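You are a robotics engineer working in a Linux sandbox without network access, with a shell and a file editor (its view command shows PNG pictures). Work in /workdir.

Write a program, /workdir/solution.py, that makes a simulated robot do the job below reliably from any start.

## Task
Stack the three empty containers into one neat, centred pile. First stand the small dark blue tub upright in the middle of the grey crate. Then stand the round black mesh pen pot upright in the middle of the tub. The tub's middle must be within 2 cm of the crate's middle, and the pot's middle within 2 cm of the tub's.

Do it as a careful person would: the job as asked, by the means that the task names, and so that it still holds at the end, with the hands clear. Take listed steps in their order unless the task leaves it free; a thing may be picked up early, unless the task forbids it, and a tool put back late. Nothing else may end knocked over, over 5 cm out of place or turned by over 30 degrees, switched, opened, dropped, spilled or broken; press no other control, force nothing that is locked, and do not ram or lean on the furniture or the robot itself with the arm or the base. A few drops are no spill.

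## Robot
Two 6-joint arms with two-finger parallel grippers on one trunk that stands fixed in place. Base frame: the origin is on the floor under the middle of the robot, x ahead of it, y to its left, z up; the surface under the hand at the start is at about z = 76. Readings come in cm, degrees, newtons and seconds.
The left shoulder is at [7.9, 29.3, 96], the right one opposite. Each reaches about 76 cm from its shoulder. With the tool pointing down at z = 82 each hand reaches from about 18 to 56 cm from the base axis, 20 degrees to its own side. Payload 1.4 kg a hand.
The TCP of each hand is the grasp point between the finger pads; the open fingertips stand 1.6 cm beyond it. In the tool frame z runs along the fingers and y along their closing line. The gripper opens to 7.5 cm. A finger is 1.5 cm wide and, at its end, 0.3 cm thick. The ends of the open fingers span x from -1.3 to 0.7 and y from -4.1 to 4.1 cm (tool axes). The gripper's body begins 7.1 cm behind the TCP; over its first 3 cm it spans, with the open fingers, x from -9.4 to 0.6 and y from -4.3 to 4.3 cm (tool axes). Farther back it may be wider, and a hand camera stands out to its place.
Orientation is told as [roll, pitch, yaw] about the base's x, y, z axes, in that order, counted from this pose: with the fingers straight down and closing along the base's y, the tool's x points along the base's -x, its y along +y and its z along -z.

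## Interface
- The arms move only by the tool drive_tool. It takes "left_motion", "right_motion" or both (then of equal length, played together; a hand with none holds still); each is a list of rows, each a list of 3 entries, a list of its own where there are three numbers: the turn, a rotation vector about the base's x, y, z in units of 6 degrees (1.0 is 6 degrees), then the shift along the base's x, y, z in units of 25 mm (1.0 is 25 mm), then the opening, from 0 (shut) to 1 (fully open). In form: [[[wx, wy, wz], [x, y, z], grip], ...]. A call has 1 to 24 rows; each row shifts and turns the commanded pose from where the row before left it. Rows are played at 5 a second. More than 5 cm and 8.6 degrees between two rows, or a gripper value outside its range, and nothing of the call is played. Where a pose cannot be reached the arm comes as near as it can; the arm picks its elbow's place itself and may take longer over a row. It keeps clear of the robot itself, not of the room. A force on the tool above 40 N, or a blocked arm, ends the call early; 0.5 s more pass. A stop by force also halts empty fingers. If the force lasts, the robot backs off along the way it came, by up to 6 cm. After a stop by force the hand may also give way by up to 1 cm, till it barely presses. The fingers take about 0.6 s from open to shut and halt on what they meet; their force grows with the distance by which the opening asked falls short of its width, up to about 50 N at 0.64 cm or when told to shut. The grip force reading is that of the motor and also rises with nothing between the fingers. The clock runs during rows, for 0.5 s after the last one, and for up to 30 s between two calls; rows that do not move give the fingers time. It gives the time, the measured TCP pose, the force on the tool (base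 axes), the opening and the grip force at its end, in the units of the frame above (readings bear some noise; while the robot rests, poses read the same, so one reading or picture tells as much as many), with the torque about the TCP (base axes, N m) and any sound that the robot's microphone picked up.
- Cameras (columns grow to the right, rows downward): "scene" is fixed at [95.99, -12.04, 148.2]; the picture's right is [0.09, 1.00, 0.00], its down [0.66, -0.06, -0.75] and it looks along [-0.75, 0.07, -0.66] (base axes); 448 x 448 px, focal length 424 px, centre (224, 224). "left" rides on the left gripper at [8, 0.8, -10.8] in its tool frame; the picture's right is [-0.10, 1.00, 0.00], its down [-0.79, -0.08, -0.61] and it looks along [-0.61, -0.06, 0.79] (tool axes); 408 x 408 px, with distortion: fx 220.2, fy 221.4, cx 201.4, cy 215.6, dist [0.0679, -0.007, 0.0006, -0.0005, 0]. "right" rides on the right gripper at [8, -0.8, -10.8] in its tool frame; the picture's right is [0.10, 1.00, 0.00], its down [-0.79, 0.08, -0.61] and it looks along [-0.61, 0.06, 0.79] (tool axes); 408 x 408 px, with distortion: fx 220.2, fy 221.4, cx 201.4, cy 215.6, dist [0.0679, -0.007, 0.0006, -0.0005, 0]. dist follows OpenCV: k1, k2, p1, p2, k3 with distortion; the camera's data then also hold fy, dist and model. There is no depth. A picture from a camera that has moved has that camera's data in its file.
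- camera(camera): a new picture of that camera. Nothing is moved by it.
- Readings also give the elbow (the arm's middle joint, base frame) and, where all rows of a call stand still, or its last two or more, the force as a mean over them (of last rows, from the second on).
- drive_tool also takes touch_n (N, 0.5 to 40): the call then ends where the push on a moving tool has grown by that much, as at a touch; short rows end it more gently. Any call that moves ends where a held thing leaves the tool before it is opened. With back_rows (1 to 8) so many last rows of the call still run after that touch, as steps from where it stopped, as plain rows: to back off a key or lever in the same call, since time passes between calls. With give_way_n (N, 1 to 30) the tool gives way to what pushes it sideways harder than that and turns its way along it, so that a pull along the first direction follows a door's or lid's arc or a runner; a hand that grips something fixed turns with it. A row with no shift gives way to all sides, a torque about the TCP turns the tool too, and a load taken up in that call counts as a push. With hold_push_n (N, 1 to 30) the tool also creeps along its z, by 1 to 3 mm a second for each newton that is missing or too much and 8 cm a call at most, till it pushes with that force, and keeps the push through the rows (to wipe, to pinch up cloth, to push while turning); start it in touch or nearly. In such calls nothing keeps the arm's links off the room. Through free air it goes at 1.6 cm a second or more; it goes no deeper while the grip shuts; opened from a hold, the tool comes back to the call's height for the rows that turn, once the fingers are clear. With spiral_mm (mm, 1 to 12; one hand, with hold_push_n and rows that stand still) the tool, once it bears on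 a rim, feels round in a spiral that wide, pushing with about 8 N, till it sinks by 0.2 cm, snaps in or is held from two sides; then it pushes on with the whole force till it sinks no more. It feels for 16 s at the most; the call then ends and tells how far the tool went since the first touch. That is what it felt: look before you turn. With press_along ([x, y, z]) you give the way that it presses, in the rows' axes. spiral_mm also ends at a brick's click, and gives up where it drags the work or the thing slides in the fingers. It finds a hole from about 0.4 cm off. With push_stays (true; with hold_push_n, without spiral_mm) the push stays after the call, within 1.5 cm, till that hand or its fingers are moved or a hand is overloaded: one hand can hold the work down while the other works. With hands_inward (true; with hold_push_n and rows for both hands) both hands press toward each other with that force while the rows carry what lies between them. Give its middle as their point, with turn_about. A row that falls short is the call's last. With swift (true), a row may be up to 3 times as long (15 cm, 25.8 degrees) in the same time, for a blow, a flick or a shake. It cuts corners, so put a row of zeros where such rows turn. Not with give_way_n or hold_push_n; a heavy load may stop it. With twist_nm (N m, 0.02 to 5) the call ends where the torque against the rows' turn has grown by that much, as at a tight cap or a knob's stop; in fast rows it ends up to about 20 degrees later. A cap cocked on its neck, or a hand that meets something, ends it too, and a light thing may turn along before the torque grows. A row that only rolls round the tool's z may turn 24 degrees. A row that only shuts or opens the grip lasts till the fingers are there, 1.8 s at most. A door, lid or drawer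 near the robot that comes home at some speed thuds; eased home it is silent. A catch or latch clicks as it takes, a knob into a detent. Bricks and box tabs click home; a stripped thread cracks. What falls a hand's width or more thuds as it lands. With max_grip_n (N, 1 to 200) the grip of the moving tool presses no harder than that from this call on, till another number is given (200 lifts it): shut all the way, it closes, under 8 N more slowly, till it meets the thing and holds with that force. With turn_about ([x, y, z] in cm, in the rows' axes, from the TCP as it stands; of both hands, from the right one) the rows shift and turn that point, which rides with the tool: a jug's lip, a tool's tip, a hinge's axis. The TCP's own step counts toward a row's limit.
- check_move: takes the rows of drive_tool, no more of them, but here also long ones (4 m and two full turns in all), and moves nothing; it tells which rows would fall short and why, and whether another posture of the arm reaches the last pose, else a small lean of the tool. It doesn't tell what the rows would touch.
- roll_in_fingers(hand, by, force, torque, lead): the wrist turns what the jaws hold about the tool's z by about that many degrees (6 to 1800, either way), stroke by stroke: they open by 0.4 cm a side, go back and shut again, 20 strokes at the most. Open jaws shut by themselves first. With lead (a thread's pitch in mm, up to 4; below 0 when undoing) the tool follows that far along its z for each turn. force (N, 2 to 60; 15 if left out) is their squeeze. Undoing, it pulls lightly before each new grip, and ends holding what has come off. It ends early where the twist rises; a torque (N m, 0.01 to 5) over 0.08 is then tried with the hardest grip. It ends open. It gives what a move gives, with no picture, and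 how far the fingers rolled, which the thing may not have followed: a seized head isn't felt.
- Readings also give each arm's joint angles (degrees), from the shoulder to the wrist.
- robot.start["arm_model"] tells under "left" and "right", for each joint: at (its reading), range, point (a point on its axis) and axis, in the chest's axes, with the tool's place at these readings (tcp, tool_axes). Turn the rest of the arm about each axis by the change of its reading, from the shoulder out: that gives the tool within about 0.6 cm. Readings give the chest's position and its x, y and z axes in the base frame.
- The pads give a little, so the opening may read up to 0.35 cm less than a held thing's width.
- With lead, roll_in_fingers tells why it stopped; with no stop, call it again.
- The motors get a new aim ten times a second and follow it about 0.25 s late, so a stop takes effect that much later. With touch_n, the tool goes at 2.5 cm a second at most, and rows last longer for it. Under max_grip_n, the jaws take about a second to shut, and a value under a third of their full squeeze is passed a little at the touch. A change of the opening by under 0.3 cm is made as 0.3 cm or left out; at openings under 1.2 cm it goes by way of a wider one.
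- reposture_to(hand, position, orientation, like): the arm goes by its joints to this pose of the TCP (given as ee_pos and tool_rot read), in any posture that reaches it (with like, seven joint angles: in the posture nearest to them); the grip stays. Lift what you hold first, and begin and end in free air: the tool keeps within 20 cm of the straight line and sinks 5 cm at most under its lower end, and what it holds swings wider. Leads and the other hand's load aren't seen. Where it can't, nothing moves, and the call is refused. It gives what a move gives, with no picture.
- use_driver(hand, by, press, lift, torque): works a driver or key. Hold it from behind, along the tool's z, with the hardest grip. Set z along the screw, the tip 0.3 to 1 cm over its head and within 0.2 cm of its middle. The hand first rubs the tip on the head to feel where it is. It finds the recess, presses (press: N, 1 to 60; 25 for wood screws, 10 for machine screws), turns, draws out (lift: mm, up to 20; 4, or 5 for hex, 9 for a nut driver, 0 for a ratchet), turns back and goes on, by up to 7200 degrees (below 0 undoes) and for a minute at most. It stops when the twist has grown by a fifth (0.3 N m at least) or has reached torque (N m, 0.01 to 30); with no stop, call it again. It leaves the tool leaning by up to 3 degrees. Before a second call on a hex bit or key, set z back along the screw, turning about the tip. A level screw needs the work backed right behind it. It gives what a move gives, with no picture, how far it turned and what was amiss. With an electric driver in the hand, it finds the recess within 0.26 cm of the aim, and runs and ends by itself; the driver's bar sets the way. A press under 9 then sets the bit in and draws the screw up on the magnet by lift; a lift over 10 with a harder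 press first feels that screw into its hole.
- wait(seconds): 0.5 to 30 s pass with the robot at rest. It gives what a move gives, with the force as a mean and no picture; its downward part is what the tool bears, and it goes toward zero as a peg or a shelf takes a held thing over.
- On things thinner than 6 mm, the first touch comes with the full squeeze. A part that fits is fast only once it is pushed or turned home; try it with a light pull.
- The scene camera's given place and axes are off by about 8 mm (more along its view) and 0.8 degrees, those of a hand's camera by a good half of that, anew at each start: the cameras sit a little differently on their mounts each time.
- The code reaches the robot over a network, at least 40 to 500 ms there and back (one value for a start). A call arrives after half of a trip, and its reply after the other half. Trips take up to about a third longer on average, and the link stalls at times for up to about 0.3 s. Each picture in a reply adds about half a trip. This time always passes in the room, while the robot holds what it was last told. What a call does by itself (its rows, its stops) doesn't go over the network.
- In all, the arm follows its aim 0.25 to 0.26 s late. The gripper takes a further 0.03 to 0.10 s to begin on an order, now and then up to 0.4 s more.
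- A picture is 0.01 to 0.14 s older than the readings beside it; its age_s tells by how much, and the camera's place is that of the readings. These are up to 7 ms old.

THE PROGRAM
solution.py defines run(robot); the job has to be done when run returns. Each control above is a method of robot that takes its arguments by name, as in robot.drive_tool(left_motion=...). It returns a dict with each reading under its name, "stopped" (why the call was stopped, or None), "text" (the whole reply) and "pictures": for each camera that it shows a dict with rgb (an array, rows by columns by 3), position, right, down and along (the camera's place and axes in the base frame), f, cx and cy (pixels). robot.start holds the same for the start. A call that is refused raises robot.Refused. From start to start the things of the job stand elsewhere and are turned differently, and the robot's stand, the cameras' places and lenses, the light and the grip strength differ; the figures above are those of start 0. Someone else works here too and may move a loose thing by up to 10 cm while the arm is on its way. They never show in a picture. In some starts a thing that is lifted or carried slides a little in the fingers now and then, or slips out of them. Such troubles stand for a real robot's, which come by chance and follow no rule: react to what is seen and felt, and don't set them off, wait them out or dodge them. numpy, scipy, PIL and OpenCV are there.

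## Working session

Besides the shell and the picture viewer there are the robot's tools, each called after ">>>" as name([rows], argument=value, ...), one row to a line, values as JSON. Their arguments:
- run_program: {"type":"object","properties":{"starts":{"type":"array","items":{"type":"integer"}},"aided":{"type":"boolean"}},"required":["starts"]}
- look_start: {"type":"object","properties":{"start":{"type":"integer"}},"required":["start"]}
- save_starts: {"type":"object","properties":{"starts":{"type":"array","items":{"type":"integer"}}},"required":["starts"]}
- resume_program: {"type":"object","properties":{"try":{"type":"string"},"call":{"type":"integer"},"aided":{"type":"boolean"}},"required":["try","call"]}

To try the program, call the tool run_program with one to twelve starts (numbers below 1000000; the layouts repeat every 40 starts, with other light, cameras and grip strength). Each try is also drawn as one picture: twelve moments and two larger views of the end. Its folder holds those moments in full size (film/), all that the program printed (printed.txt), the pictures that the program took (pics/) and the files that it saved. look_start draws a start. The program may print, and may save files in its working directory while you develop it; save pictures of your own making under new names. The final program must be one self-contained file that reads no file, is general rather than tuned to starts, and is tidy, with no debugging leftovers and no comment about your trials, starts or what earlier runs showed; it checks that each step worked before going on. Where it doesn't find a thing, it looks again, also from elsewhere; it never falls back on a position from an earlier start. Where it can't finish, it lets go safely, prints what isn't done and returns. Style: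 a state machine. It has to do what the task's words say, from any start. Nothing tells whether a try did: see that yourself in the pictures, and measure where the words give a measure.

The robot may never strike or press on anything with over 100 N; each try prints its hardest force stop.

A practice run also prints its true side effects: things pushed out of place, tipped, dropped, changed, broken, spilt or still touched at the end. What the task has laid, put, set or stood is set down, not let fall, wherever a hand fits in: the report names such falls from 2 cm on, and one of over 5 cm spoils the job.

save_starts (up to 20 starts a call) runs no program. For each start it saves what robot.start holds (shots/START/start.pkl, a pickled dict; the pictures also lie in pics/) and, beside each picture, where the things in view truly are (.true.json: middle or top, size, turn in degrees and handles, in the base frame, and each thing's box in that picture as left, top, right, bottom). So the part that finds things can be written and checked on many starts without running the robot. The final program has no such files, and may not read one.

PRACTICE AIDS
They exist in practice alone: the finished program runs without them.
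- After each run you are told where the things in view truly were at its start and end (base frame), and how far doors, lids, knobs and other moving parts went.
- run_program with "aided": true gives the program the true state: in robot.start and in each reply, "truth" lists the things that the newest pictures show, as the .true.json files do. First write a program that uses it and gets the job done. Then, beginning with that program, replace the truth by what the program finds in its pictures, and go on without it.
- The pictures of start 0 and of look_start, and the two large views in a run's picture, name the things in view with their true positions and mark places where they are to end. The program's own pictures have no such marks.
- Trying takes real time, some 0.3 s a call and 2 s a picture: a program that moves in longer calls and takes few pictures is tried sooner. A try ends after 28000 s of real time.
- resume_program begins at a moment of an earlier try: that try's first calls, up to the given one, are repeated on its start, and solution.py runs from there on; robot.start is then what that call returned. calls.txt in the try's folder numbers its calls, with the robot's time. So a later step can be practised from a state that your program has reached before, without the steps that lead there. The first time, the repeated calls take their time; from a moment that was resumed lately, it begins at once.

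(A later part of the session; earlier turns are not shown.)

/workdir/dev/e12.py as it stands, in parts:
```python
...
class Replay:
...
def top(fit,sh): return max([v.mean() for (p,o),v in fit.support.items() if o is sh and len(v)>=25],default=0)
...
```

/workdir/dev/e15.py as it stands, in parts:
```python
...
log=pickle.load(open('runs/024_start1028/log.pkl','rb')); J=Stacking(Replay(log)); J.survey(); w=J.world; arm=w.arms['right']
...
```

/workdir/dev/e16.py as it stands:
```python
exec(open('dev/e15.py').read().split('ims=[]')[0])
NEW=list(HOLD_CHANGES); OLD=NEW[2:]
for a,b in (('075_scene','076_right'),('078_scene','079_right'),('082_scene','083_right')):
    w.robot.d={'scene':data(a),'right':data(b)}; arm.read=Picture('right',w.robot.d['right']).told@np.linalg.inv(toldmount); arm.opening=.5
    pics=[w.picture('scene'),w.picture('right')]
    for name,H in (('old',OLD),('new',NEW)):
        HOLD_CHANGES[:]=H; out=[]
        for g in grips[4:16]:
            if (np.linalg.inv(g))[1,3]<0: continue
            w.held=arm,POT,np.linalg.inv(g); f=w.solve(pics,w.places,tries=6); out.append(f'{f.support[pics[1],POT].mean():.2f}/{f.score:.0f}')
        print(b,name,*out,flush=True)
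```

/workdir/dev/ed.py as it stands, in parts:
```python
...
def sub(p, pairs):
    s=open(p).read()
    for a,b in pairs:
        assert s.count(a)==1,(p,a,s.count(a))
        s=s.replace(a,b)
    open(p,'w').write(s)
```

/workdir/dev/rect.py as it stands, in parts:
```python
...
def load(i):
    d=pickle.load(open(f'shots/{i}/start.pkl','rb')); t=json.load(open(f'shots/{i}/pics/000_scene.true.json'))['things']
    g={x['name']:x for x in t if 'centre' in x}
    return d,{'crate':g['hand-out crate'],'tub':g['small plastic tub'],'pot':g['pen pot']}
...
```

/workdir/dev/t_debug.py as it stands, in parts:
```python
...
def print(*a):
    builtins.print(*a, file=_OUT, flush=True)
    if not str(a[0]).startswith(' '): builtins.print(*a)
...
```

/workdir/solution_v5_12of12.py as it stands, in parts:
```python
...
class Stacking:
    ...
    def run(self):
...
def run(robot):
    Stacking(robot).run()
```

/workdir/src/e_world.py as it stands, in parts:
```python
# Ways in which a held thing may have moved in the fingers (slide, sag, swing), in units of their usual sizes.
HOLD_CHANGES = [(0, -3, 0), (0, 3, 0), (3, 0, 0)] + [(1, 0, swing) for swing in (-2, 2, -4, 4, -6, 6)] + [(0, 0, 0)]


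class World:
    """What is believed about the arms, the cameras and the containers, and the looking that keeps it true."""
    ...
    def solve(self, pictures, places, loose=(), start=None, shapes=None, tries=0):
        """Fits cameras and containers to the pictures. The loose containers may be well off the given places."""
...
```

```bash
cd /workdir && export OMP_NUM_THREADS=1 OPENBLAS_NUM_THREADS=1 && PYTHONPATH=dev python - <<'EOF'
from ed import sub
sub('src/e_world.py',[("""HOLD_CHANGES = [(0, -3, 0), (0, 3, 0), (3, 0, 0)] + [(1, 0, swing) for swing in (-2, 2, -4, 4, -6, 6)] + [(0, 0, 0)]
""","""HOLD_CHANGES = [(0, sag, swing) for sag in (-3, 3) for swing in (0, -1.5, 1.5)]
HOLD_CHANGES += [(3, 0, 0)] + [(1, 0, swing) for swing in (-2, 2, -4, 4, -6, 6)] + [(0, 0, 0)]
""")])
EOF
sed -i 's/OLD=NEW\[2:\]/OLD=NEW[6:]/' dev/e16.py; python dev/e16.py | grep new
cat > dev/e17.py <<'EOF'
exec(open('dev/e12.py').read().split('look=World.look')[0])
NEW=list(HOLD_CHANGES); OLD=NEW[6:]; solve=World.solve
def solve2(w,*a,**k):
    if w.held and k.get('tries'):
        HOLD_CHANGES[:]=NEW; n=solve(w,*a,**k); HOLD_CHANGES[:]=OLD; o=solve(w,*a,**k); th=w.held[1]
        d=np.linalg.norm(n.poses[th][:3,3]-o.poses[th][:3,3]); D.append((n.score-o.score,d,top(o,th),top(n,th),th.name)); return o
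    return solve(w,*a,**k)
World.solve=solve2
for RUN in sys.argv[1:]:
    D=[]
    try: run(Replay(pickle.load(open(f'runs/{RUN}/log.pkl','rb'))))
    except End as e: print('diverged')
    print(RUN,len(D),'looks; differing:',[f'{x[4]} score{x[0]:+.0f} {x[1]:.1f}cm {x[2]:.2f}->{x[3]:.2f}' for x in D if abs(x[0])>3 or x[1]>.25],flush=True)
EOF
(python dev/e17.py 016_start147 016_start148 016_start151 024_start1028 > /tmp/a.txt 2>&1 & python dev/e17.py 016_start158 022_start1015 022_start1017 024_start1032 > /tmp/b.txt 2>&1; wait); cat /tmp/a.txt /tmp/b.txt | grep -v ^Done
```

```text
076_right new 0.55/194 0.60/205 0.60/206 0.60/206 0.60/206 0.36/174
079_right new 0.55/200 0.69/223 0.69/225 0.69/225 0.70/225 0.69/223
083_right new 0.61/230 0.61/232 0.70/235 0.70/236 0.70/236 0.70/235
Still running in the background as job /tmp/bash_jobs.1000/432dcbe981c6 (pid 8079).
```

```bash
cat /tmp/bash_jobs.1000/432dcbe981c6/stdout; cat /tmp/bash_jobs.1000/432dcbe981c6/stderr
```

```text
076_right new 0.55/194 0.60/205 0.60/206 0.60/206 0.60/206 0.36/174
079_right new 0.55/200 0.69/223 0.69/225 0.69/225 0.70/225 0.69/223
083_right new 0.61/230 0.61/232 0.70/235 0.70/236 0.70/236 0.70/235
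016_start147 11 looks; differing: []
016_start148 11 looks; differing: []
016_start151 13 looks; differing: ['pot score+12 0.2cm 0.68->0.68']
024_start1028 10 looks; differing: ['tub score+18 0.6cm 0.74->0.72']
016_start158 10 looks; differing: ['tub score-0 0.4cm 0.75->0.77']
022_start1015 14 looks; differing: []
022_start1017 11 looks; differing: []
024_start1032 13 looks; differing: []
```

```bash
cd /workdir && cat src/*.py > solution.py && python -m py_compile solution.py && diff solution_v5_12of12.py solution.py; grep -nE "open\(|pickle|truth|imwrite" solution.py
```

```text
759,760c759,761
< # Ways in which a held thing may have moved in the fingers, in units of their usual sizes.
< SLIDES_AND_SWINGS = [(3, 0), (1, -2), (1, 2), (1, -4), (1, 4), (1, -6), (1, 6), (0, 0)]
---
> # Ways in which a held thing may have moved in the fingers (slide, sag, swing), in units of their usual sizes.
> HOLD_CHANGES = [(0, sag, swing) for sag in (-3, 3) for swing in (0, -1.5, 1.5)]
> HOLD_CHANGES += [(3, 0, 0)] + [(1, 0, swing) for swing in (-2, 2, -4, 4, -6, 6)] + [(0, 0, 0)]
835c836
<             changes += [{"hold": (0, 0, slide, 0, swing, 0)} for slide, swing in SLIDES_AND_SWINGS]
---
>             changes += [{"hold": (0, 0, *change, 0)} for change in HOLD_CHANGES]
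```

>>> run_program(starts=[1036,1037,1038,1039,1040,1041,1042,1043,1044,1045,1046,1047])

```text
start 1036: the program ran to its end; ended at 241 s after 111 calls; force stops 0; side effects: none; picture: runs/025_start1036/film.png
truly, at the start (base frame, cm): small plastic tub middle [44.0, 29.0, 80.5], turned 0.0 degrees; crate top [47.0, -2.0, 77.2], turned -90.0 degrees; pen pot middle [38.0, -32.0, 80.9], turned -90.0 degrees; small plastic tub top [44.0, 29.0, 76.3], turned 0.0 degrees; hand-out crate middle [47.0, -2.0, 84.5], turned -90.0 degrees; wet wipe pack middle [33.4, 78.8, 78.5], turned -40.0 degrees; travel wipe sachet middle [35.3, 83.8, 81.5], turned -78.0 degrees; wet wipe pack middle [50.2, 80.9, 83.6], turned -7.0 degrees
truly, at the end (base frame, cm): small plastic tub middle [47.0, -2.1, 81.7], turned -91.0 degrees; pen pot middle [47.4, -1.8, 82.4], turned -76.0 degrees; packing card middle [50.0, -41.0, 76.0], turned -86.0 degrees; rubber stamp middle [44.0, -60.0, 79.9], turned -80.0 degrees; hand-out crate middle [47.0, -2.0, 84.5], turned -90.0 degrees
truly, parts that move: kitchen scale tare button slides from 0 (shut) to 2 (open) mm: -0 at the start, -0 to -0 on the way, -0 at the end
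Done: the tub is 0.1 cm off the crate's middle, the pot 0.3 cm off the tub's.

start 1037: the program ran to its end; ended at 200 s after 82 calls; force stops 0; side effects: none; picture: runs/025_start1037/film.png
truly, at the start (base frame, cm): small plastic tub middle [39.0, 39.0, 80.5], turned 0.0 degrees; pen pot middle [33.0, -22.0, 80.9], turned -90.0 degrees; small plastic tub top [39.0, 39.0, 76.3], turned 0.0 degrees; packing card middle [45.0, -31.0, 76.0], turned -86.0 degrees; rubber stamp middle [39.0, -50.0, 79.9], turned -80.0 degrees; filled-in packing slip middle [62.5, -32.0, 76.2], its own corners [[59.5, -25.2, 76.0], [58.0, -37.8, 76.0], [65.5, -38.8, 76.0], [67.0, -26.2, 76.0]], 100% lying open; ink pad middle [57.0, -49.0, 76.8], turned -95.0 degrees; wet wipe pack middle [28.4, 88.8, 78.5], turned -40.0 degrees; travel wipe sachet middle [30.3, 93.8, 81.5], turned -78.0 degrees; wet wipe pack middle [45.2, 90.9, 83.6], turned -7.0 degrees; hand-out crate middle [42.0, 8.0, 84.5], turned -90.0 degrees; wet wipe pack middle [36.4, 95.9, 78.5], turned -37.0 degrees; sponge middle [77.0, -33.0, 77.6]
truly, at the end (base frame, cm): small plastic tub middle [41.7, 7.8, 81.7], turned -90.0 degrees; crate top [42.0, 8.0, 77.2], turned -90.0 degrees; pen pot middle [42.3, 8.0, 82.4], turned -93.0 degrees; small plastic tub top [41.7, 7.8, 77.5], turned -90.0 degrees; packing card middle [45.0, -31.0, 76.0], turned -86.0 degrees; rubber stamp middle [39.0, -50.0, 79.9], turned -80.0 degrees; hand-out crate middle [42.0, 8.0, 84.5], turned -90.0 degrees
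truly, parts that move: kitchen scale tare button slides from 0 (shut) to 2 (open) mm: -0 at the start, -0 to -0 on the way, -0 at the end
Done: the tub is 0.5 cm off the crate's middle, the pot 0.7 cm off the tub's.

start 1038: the program ran to its end; ended at 222 s after 95 calls; force stops 0; side effects: none; picture: runs/025_start1038/film.png
truly, at the start (base frame, cm): small plastic tub middle [44.0, 39.0, 80.5], turned 0.0 degrees; pen pot middle [38.0, -22.0, 80.9], turned -90.0 degrees; small plastic tub top [44.0, 39.0, 76.3], turned 0.0 degrees; hand-out crate middle [47.0, 8.0, 84.5], turned -90.0 degrees; wet wipe pack middle [33.4, 88.8, 78.5], turned -40.0 degrees; travel wipe sachet middle [35.3, 93.8, 81.5], turned -78.0 degrees; packing card middle [50.0, -31.0, 76.0], turned -86.0 degrees; wet wipe pack middle [50.2, 90.9, 83.6], turned -7.0 degrees; wet wipe pack middle [41.4, 95.9, 78.5], turned -37.0 degrees
truly, at the end (base frame, cm): small plastic tub middle [46.9, 8.2, 81.7], turned -90.0 degrees; pen pot middle [47.0, 8.4, 82.4], turned -86.0 degrees; rubber stamp middle [44.0, -50.0, 79.9], turned -80.0 degrees; packing card middle [50.0, -31.0, 76.0], turned -86.0 degrees; hand-out crate middle [47.0, 8.0, 84.5], turned -90.0 degrees
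truly, parts that move: kitchen scale tare button slides from 0 (shut) to 2 (open) mm: -0 at the start, -0 to -0 on the way, -0 at the end
Done: the tub is 0.2 cm off the crate's middle, the pot 0.3 cm off the tub's.

start 1039: the program ran to its end; ended at 202 s after 85 calls; force stops 0; side effects: none; picture: runs/025_start1039/film.png
truly, at the start (base frame, cm): small plastic tub middle [44.0, 34.0, 80.5], turned 0.0 degrees; crate top [47.0, 3.0, 77.2], turned -90.0 degrees; pen pot middle [38.0, -27.0, 80.9], turned -90.0 degrees; hand-out crate middle [47.0, 3.0, 84.5], turned -90.0 degrees; wet wipe pack middle [33.4, 83.8, 78.5], turned -40.0 degrees; travel wipe sachet middle [35.3, 88.8, 81.5], turned -78.0 degrees; wet wipe pack middle [50.2, 85.9, 83.6], turned -7.0 degrees; wet wipe pack middle [41.4, 90.9, 78.5], turned -37.0 degrees; wet wipe pack middle [60.8, 81.2, 78.5], turned -4.0 degrees
truly, at the end (base frame, cm): small plastic tub middle [47.1, 2.8, 81.7], turned 0.0 degrees; pen pot middle [47.1, 3.0, 82.4], turned -93.0 degrees; packing card middle [50.0, -36.0, 76.0], turned -86.0 degrees; rubber stamp middle [44.0, -55.0, 79.9], turned -80.0 degrees; hand-out crate middle [47.0, 3.0, 84.5], turned -90.0 degrees
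Done: the tub is 0.3 cm off the crate's middle, the pot 0.1 cm off the tub's.

start 1040: the program ran to its end; ended at 197 s after 80 calls; force stops 0; side effects: none; picture: runs/025_start1040/film.png
truly, at the start (base frame, cm): small plastic tub middle [39.0, 24.0, 80.5], turned 0.0 degrees; crate top [42.0, -7.0, 77.2], turned -90.0 degrees; pen pot middle [33.0, -37.0, 80.9], turned -90.0 degrees; small plastic tub top [39.0, 24.0, 76.3], turned 0.0 degrees; hand-out crate middle [42.0, -7.0, 84.5], turned -90.0 degrees; wet wipe pack middle [28.4, 73.8, 78.5], turned -40.0 degrees; travel wipe sachet middle [30.3, 78.8, 81.5], turned -78.0 degrees; wet wipe pack middle [45.2, 75.9, 83.6], turned -7.0 degrees; wet wipe pack middle [36.4, 80.9, 78.5], turned -37.0 degrees; wet wipe pack middle [55.8, 71.2, 78.5], turned -4.0 degrees
truly, at the end (base frame, cm): small plastic tub middle [42.0, -7.0, 81.7], turned 0.0 degrees; pen pot middle [42.1, -6.6, 82.4], turned -88.0 degrees; packing card middle [45.0, -46.0, 76.0], turned -86.0 degrees; hand-out crate middle [42.0, -7.0, 84.5], turned -90.0 degrees; rubber stamp middle [39.0, -65.0, 79.9], turned -80.0 degrees
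Done: the tub is 0.1 cm off the crate's middle, the pot 0.9 cm off the tub's.

start 1041: the program ran to its end; ended at 215 s after 87 calls; force stops 0; side effects: none; picture: runs/025_start1041/film.png
truly, at the start (base frame, cm): small plastic tub middle [39.0, 29.0, 80.5], turned 0.0 degrees; crate top [42.0, -1.8, 77.2], turned -90.0 degrees; pen pot middle [33.0, -32.0, 80.9], turned -90.0 degrees; small plastic tub top [39.0, 29.0, 76.3], turned 0.0 degrees; hand-out crate middle [42.0, -1.8, 84.5], turned -90.0 degrees; wet wipe pack middle [28.4, 78.8, 78.5], turned -40.0 degrees; travel wipe sachet middle [30.3, 83.8, 81.5], turned -78.0 degrees; wet wipe pack middle [45.2, 80.9, 83.6], turned -7.0 degrees; packing card middle [45.0, -41.0, 76.0], turned -86.0 degrees
truly, at the end (base frame, cm): small plastic tub middle [41.8, -2.0, 81.7], turned -90.0 degrees; crate top [42.0, -1.8, 77.2], turned -90.0 degrees; pen pot middle [41.8, -2.2, 82.4], turned -95.0 degrees; small plastic tub top [41.8, -2.0, 77.5], turned -90.0 degrees; packing card middle [45.0, -41.0, 76.0], turned -86.0 degrees; rubber stamp middle [39.0, -60.0, 79.9], turned -80.0 degrees; hand-out crate middle [42.0, -1.8, 84.5], turned -90.0 degrees
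truly, parts that move: kitchen scale tare button slides from 0 (shut) to 2 (open) mm: -0 at the start, -0 to -0 on the way, -0 at the end
Done: the tub is 0.3 cm off the crate's middle, the pot 0.4 cm off the tub's.

start 1042: the program ran to its end; ended at 383 s after 160 calls; force stops 0; side effects: pens tipped; pens was dropped, not set down; pen pot was let fall 10 cm into its place; picture: runs/025_start1042/film.png
truly, at the start (base frame, cm): small plastic tub middle [49.0, 29.0, 80.5], turned 0.0 degrees; crate top [52.0, -2.0, 77.2], turned -90.0 degrees; pen pot middle [43.0, -32.0, 80.9], turned -90.0 degrees; small plastic tub top [49.0, 29.0, 76.3], turned 0.0 degrees; hand-out crate middle [52.0, -2.0, 84.5], turned -90.0 degrees; wet wipe pack middle [38.4, 78.8, 78.5], turned -40.0 degrees; travel wipe sachet middle [40.3, 83.8, 81.5], turned -78.0 degrees; packing card middle [55.0, -41.0, 76.0], turned -86.0 degrees
truly, at the end (base frame, cm): small plastic tub middle [52.4, -2.3, 81.7], turned -89.0 degrees; pen pot middle [58.3, -36.7, 80.0], turned -110.0 degrees; packing card middle [55.0, -41.1, 76.0], turned -86.0 degrees
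truly, parts that move: kitchen scale tare button slides from 0 (shut) to 2 (open) mm: -0 at the start, -0 to -0 on the way, -0 at the end
carry: the right arm stopped in row 8 (right hand): the held thing left the tool; the commanded pose is now the measured one
approach: no clear way for the right arm
approach: no clear way for the right arm
Not done: the pot is not seen standing in the middle of the tub.

start 1043: the program ran to its end; ended at 222 s after 90 calls; force stops 0; side effects: none; picture: runs/025_start1043/film.png
truly, at the start (base frame, cm): small plastic tub middle [44.0, 24.0, 80.5], turned 0.0 degrees; crate top [47.0, -7.0, 77.2], turned -90.0 degrees; pen pot middle [38.0, -37.0, 80.9], turned -90.0 degrees; small plastic tub top [44.0, 24.0, 76.3], turned 0.0 degrees; hand-out crate middle [47.0, -7.0, 84.5], turned -90.0 degrees; wet wipe pack middle [33.4, 73.8, 78.5], turned -40.0 degrees; travel wipe sachet middle [35.3, 78.8, 81.5], turned -78.0 degrees; wet wipe pack middle [50.2, 75.9, 83.6], turned -7.0 degrees; packing card middle [50.0, -46.0, 76.0], turned -86.0 degrees; wet wipe pack middle [41.4, 80.9, 78.5], turned -37.0 degrees
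truly, at the end (base frame, cm): small plastic tub middle [47.2, -7.1, 81.7], turned -90.0 degrees; pen pot middle [47.1, -7.0, 82.4], turned -91.0 degrees; hand-out crate middle [47.0, -7.0, 84.5], turned -90.0 degrees; packing card middle [50.0, -46.0, 76.0], turned -86.0 degrees
truly, parts that move: kitchen scale tare button slides from 0 (shut) to 2 (open) mm: -0 at the start, -0 to -0 on the way, -0 at the end
Done: the tub is 0.2 cm off the crate's middle, the pot 0.1 cm off the tub's.

start 1044: the program ran to its end; ended at 209 s after 89 calls; force stops 0; side effects: none; picture: runs/025_start1044/film.png
truly, at the start (base frame, cm): small plastic tub middle [44.0, 34.0, 80.5], turned 0.0 degrees; crate top [47.0, 3.0, 77.2], turned -90.0 degrees; pen pot middle [38.0, -27.0, 80.9], turned -90.0 degrees; small plastic tub top [44.0, 34.0, 76.3], turned 0.0 degrees; hand-out crate middle [47.0, 3.0, 84.5], turned -90.0 degrees; packing card middle [50.0, -36.0, 76.0], turned -86.0 degrees
truly, at the end (base frame, cm): small plastic tub middle [47.2, 3.0, 81.7], turned 0.0 degrees; pen pot middle [47.2, 2.9, 82.4], turned -87.0 degrees; packing card middle [50.0, -36.0, 76.0], turned -86.0 degrees; rubber stamp middle [44.0, -55.0, 79.9], turned -80.0 degrees; hand-out crate middle [47.0, 3.0, 84.5], turned -90.0 degrees
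Done: the tub is 0.4 cm off the crate's middle, the pot 0.4 cm off the tub's.

start 1045: the program ran to its end; ended at 260 s after 112 calls; force stops 0; side effects: none; picture: runs/025_start1045/film.png
truly, at the start (base frame, cm): small plastic tub middle [49.0, 24.0, 80.5], turned 0.0 degrees; crate top [52.0, -7.0, 77.2], turned -90.0 degrees; pen pot middle [43.0, -37.0, 80.9], turned -90.0 degrees; small plastic tub top [49.0, 24.0, 76.3], turned 0.0 degrees; hand-out crate middle [52.0, -7.0, 84.5], turned -90.0 degrees; wet wipe pack middle [38.4, 73.8, 78.5], turned -40.0 degrees; travel wipe sachet middle [40.3, 78.8, 81.5], turned -78.0 degrees; wet wipe pack middle [55.2, 75.9, 83.6], turned -7.0 degrees; wet wipe pack middle [46.4, 80.9, 78.5], turned -37.0 degrees; packing card middle [55.0, -46.0, 76.0], turned -86.0 degrees; wet wipe pack middle [65.8, 71.2, 78.5], turned -4.0 degrees; wet wipe pack middle [64.2, 81.5, 87.6], turned -88.0 degrees; wet wipe pack middle [54.7, 89.8, 83.4], turned -165.0 degrees
truly, at the end (base frame, cm): small plastic tub middle [51.8, -7.0, 81.7], turned -91.0 degrees; pen pot middle [52.2, -6.8, 82.4], turned -74.0 degrees; hand-out crate middle [52.0, -7.0, 84.5], turned -90.0 degrees; packing card middle [55.0, -46.0, 76.0], turned -86.0 degrees
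truly, parts that move: kitchen scale tare button slides from 0 (shut) to 2 (open) mm: -0 at the start, -0 to -0 on the way, -0 at the end
Done: the tub is 0.2 cm off the crate's middle, the pot 0.4 cm off the tub's.

start 1046: the program ran to its end; ended at 325 s after 137 calls; force stops 0; side effects: none; picture: runs/025_start1046/film.png
truly, at the start (base frame, cm): small plastic tub middle [44.0, 29.0, 80.5], turned 0.0 degrees; pen pot middle [38.0, -32.0, 80.9], turned -90.0 degrees; small plastic tub top [44.0, 29.0, 76.3], turned 0.0 degrees; hand-out crate middle [47.0, -2.0, 84.5], turned -90.0 degrees; wet wipe pack middle [33.4, 78.8, 78.5], turned -40.0 degrees; travel wipe sachet middle [35.3, 83.8, 81.5], turned -78.0 degrees; wet wipe pack middle [50.2, 80.9, 83.6], turned -7.0 degrees; wet wipe pack middle [41.4, 85.9, 78.5], turned -37.0 degrees
truly, at the end (base frame, cm): small plastic tub middle [47.0, -2.6, 81.7], turned -90.0 degrees; pen pot middle [47.3, -2.6, 82.4], turned -89.0 degrees; packing card middle [50.0, -41.0, 76.0], turned -86.0 degrees; rubber stamp middle [44.0, -60.0, 79.9], turned -80.0 degrees; hand-out crate middle [47.0, -2.0, 84.5], turned -90.0 degrees
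truly, parts that move: kitchen scale tare button slides from 0 (shut) to 2 (open) mm: -0 at the start, -0 to -0 on the way, -0 at the end
carry: the left arm stopped in row 15 (left hand): the held thing left the tool; the commanded pose is now the measured one
Done: the tub is 0.6 cm off the crate's middle, the pot 0.4 cm off the tub's.

start 1047: the program ran to its end; ended at 213 s after 86 calls; force stops 0; side effects: none; picture: runs/025_start1047/film.png
truly, at the start (base frame, cm): small plastic tub middle [39.0, 24.0, 80.5], turned 0.0 degrees; crate top [42.0, -7.0, 77.2], turned -90.0 degrees; pen pot middle [33.0, -37.0, 80.9], turned -90.0 degrees; small plastic tub top [39.0, 24.0, 76.3], turned 0.0 degrees; hand-out crate middle [42.0, -7.0, 84.5], turned -90.0 degrees; wet wipe pack middle [28.4, 73.8, 78.5], turned -40.0 degrees; travel wipe sachet middle [30.3, 78.8, 81.5], turned -78.0 degrees; wet wipe pack middle [45.2, 75.9, 83.6], turned -7.0 degrees; wet wipe pack middle [36.4, 80.9, 78.5], turned -37.0 degrees; wet wipe pack middle [55.8, 71.2, 78.5], turned -4.0 degrees
truly, at the end (base frame, cm): small plastic tub middle [41.8, -7.2, 81.7], turned 0.0 degrees; pen pot middle [41.7, -7.2, 82.4], turned -88.0 degrees; packing card middle [45.0, -46.0, 76.0], turned -86.0 degrees; hand-out crate middle [42.0, -7.0, 84.5], turned -90.0 degrees; rubber stamp middle [39.0, -65.0, 79.9], turned -80.0 degrees
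truly, parts that move: kitchen scale tare button slides from 0 (shut) to 2 (open) mm: -0 at the start, -0 to -0 on the way, -0 at the end
Done: the tub is 0.2 cm off the crate's middle, the pot 0.5 cm off the tub's.
```

```bash
cd /workdir && ls runs/025_start1042/pics | grep png | sed 's/.png//' | tail -72 | tr '\n' ' '; echo; sed -n '84,165p' runs/025_start1042/calls.txt | grep drive | awk '{printf "%s@%s ", $1,$2}'
```

```text
006_scene 007_left 008_right 012_scene 013_left 017_scene 018_left 021_scene 022_left 030_scene 031_left 034_scene 035_left 037_scene 038_left 045_scene 046_left 050_scene 051_left 055_scene 056_left 059_scene 060_left 064_scene 065_left 069_scene 070_left 073_scene 074_left 078_scene 079_left 083_scene 084_left 092_scene 093_left 098_scene 099_right 103_scene 104_right 106_scene 107_right 112_scene 113_right 119_scene 120_right 124_scene 125_right 128_scene 129_left 132_scene 133_right 136_scene 137_right 140_scene 141_right 144_scene 145_left 149_scene 150_right 153_scene 154_left 157_scene 158_right 161_scene 162_left 167_scene 168_right 170_scene 171_right 176_scene 177_right 179_scene 
84@200.4 85@201.4 88@207.7 91@212.3 92@213.3 93@214.8 94@216.4 97@222.7 98@224.3 99@226.7 100@228.6 103@239.7 104@243.7 107@251.5 108@254.7 111@262.4 112@267.2 115@274.6 116@276.2 119@281.9 120@286.4 123@293.4 124@295.6 127@301.4 128@303.9 129@305.5 132@311.4 133@314.1 136@321.3 137@323.9 140@330.7 141@334.2 144@341.5 145@343.1 146@346.2 147@347.7 150@358.5 153@363.5 154@369.6 155@370.6 156@372.2 159@382.9 
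```

View /workdir/runs/025_start1042/film.png

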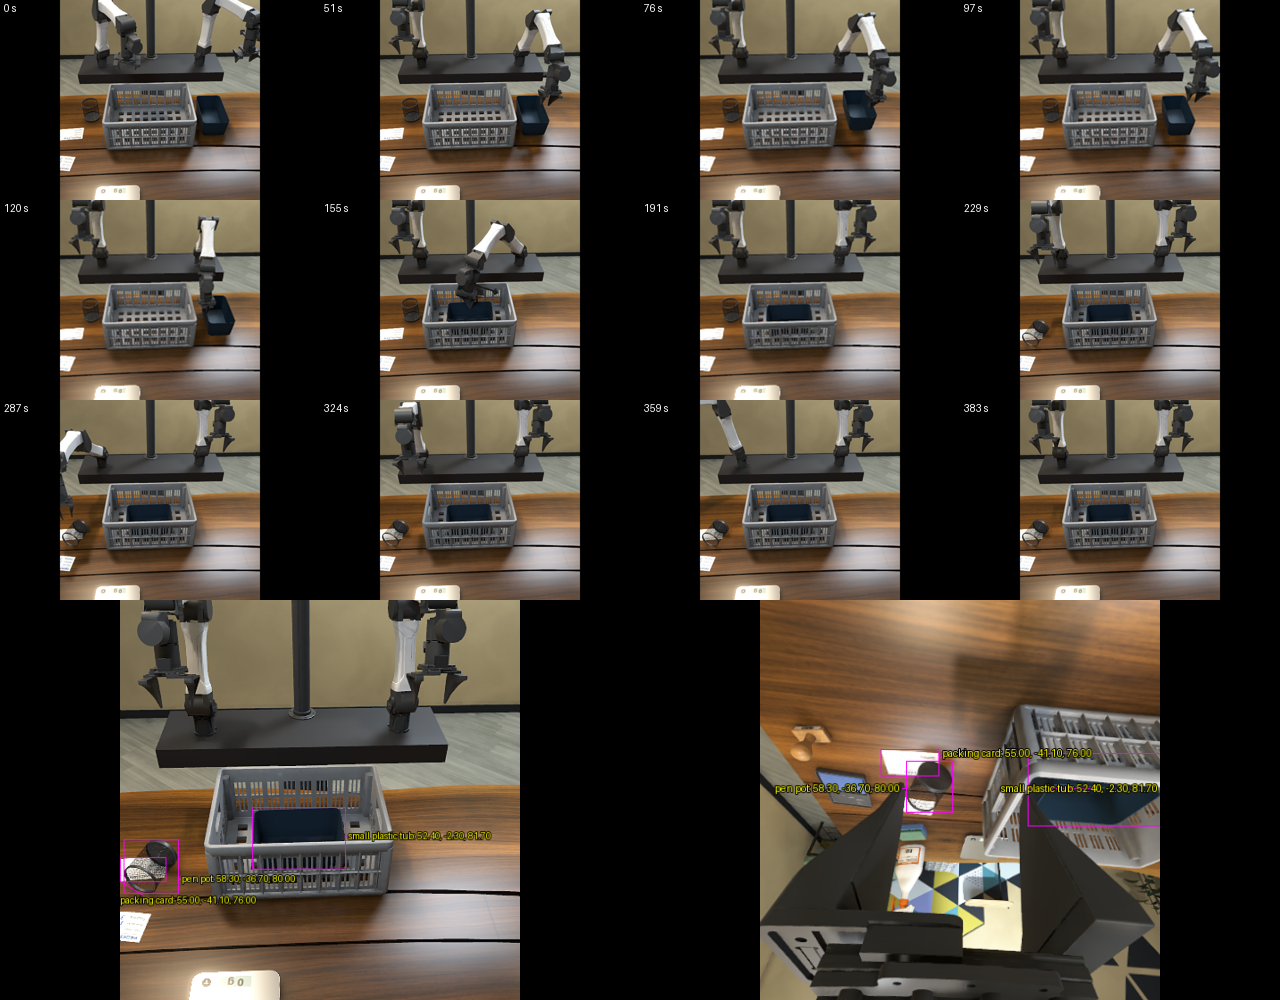

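```bash
cd /workdir && export OMP_NUM_THREADS=1 OPENBLAS_NUM_THREADS=1 && cp solution.py solution_v6_11of12.py && rm -rf src_v6 && cp -r src src_v6 && python - <<'EOF'
import pickle
st=pickle.load(open('shots/0/start.pkl','rb')); print(st['arm_model']['right']['range'], st['arm_model']['right']['at'])
for r in ['017_start201','017_start203','017_start205','017_start209','017_start210','019_start224','019_start226']:
    log=pickle.load(open(f'runs/{r}/log.pkl','rb'))
    t=[x for n,k,o in log for x in o.get('truth',[]) if x['name']=='pen pot' and 'centre' in x][-1]
    print(r,len(log),{k:v for k,v in t.items() if k not in('box','name')})
EOF
cat dev/t_drop.py; head -12 dev/e4.py
```

```text
[[-148.0, 173.0], [-88.0, 118.0], [0.0, 0.0], [2.0, 175.0], [-88.0, 88.0], [2.0, 178.0], [-118.0, 118.0]] [27.82, 10.18, 0.0, 95.54, 74.24, 89.66, 27.96]
017_start201 78 {'centre': [38.8, -15.6, 90.5], 'size': [8.0, 8.0, 9.8], 'yaw': -105.0, 'tilt': 24, 'foot_top_z': [84.1, 97.0]}
017_start203 97 {'centre': [56.8, -40.8, 80.0], 'size': [8.0, 8.0, 9.8], 'yaw': -92.0, 'tilt': 90, 'foot_top_z': [74.6, 85.5]}
017_start205 101 {'centre': [47.4, -21.2, 90.4], 'size': [8.0, 8.0, 9.8], 'yaw': -83.0, 'tilt': 16, 'foot_top_z': [84.4, 96.4]}
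017_start209 99 {'centre': [43.0, -6.0, 82.1], 'size': [8.0, 8.0, 9.8], 'yaw': -112.0, 'tilt': 0, 'foot_top_z': [77.2, 87.0]}
017_start210 75 {'centre': [41.6, -11.4, 81.5], 'size': [8.0, 8.0, 9.8], 'yaw': -6.0, 'tilt': 90, 'foot_top_z': [76.9, 86.1]}
019_start224 417 {'centre': [36.6, -42.5, 80.0], 'size': [8.0, 8.0, 9.8], 'yaw': 95.0, 'tilt': 90, 'foot_top_z': [74.5, 85.5]}
019_start226 176 {'centre': [23.8, -15.0, 80.0], 'size': [8.0, 8.0, 9.8], 'yaw': -121.0, 'tilt': 90, 'foot_top_z': [74.4, 85.6]}


# ---- development harness: lets the load fall once, at a random point of its way
DROP_THINGS = (TUB, POT)
STOP_AFTER = False
class _End(BaseException): pass
_run2 = run
def run(robot):
    rng = np.random.default_rng(int(abs(robot.start['left_ee_pos'][0] * 100 + robot.start['right_ee_pos'][1] * 10000)))
    victim = DROP_THINGS[rng.integers(len(DROP_THINGS))]; left = [rng.uniform(10, 20) if rng.random() < .35 else rng.uniform(44, 62)]; job = []
    init, play, recover = Stacking.__init__, Arm.play, Stacking.recover
    def init2(s, r): init(s, r); job.append(s)
    def play2(arm, rows, **k):
        w = job[0].world
        if w.held and w.held[1] is victim and job[0].transfer.base and left[0] > 0:
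            for i, row in enumerate(rows):
                left[0] -= 2.5 * np.linalg.norm(row[1])
                if left[0] <= 0:
                    play(arm, rows[:i] + [[r[0], r[1], 0.2] for r in rows[i:i + 2]])
                    print('DROP', victim.name, _r(arm.read[:3, 3]))
                    play(arm, [[[0, 0, 0], [0, 0, 0], .2]] * 2); arm.opening = 0; arm.command = arm.read
                    raise Trouble('the held thing left the tool (harness)')
        return play(arm, rows, **k)
    def recover2(s):
        nxt = recover(s)
        if STOP_AFTER:
            t = s.world.robot.truth.get(victim); print('AFTER', t and {k: t[k] for k in t if k in ('centre', 'tilt', 'yaw')}, [m.name for m in s.world.missing]); return None
        return nxt
    recover2.__name__ = 'recover'
    Stacking.__init__, Arm.play, Stacking.recover = init2, play2, recover2
    try: _run2(robot)
    finally: Stacking.__init__, Arm.play, Stacking.recover = init, play, recover
from lib import *
class Fake:
    def __init__(s,st): s.start=st; s.pics={}
    def camera(s,camera): return {'pictures':{camera:s.pics[camera]}}
def replay(folder,quiet=False):
    st,L=looks(folder); R=Fake(st); w=World(R); groups=[]
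    for tag,cam,data,tr,rd in L:
        if not groups or groups[-1][0]!=tag: groups.append([tag,{},{},rd])
        groups[-1][1][cam]=data; groups[-1][2].update(tr)
    ims=[];lab=[];rows=[]
    for tag,pics,tr,rd in groups:
        if tag=='start': continue
```

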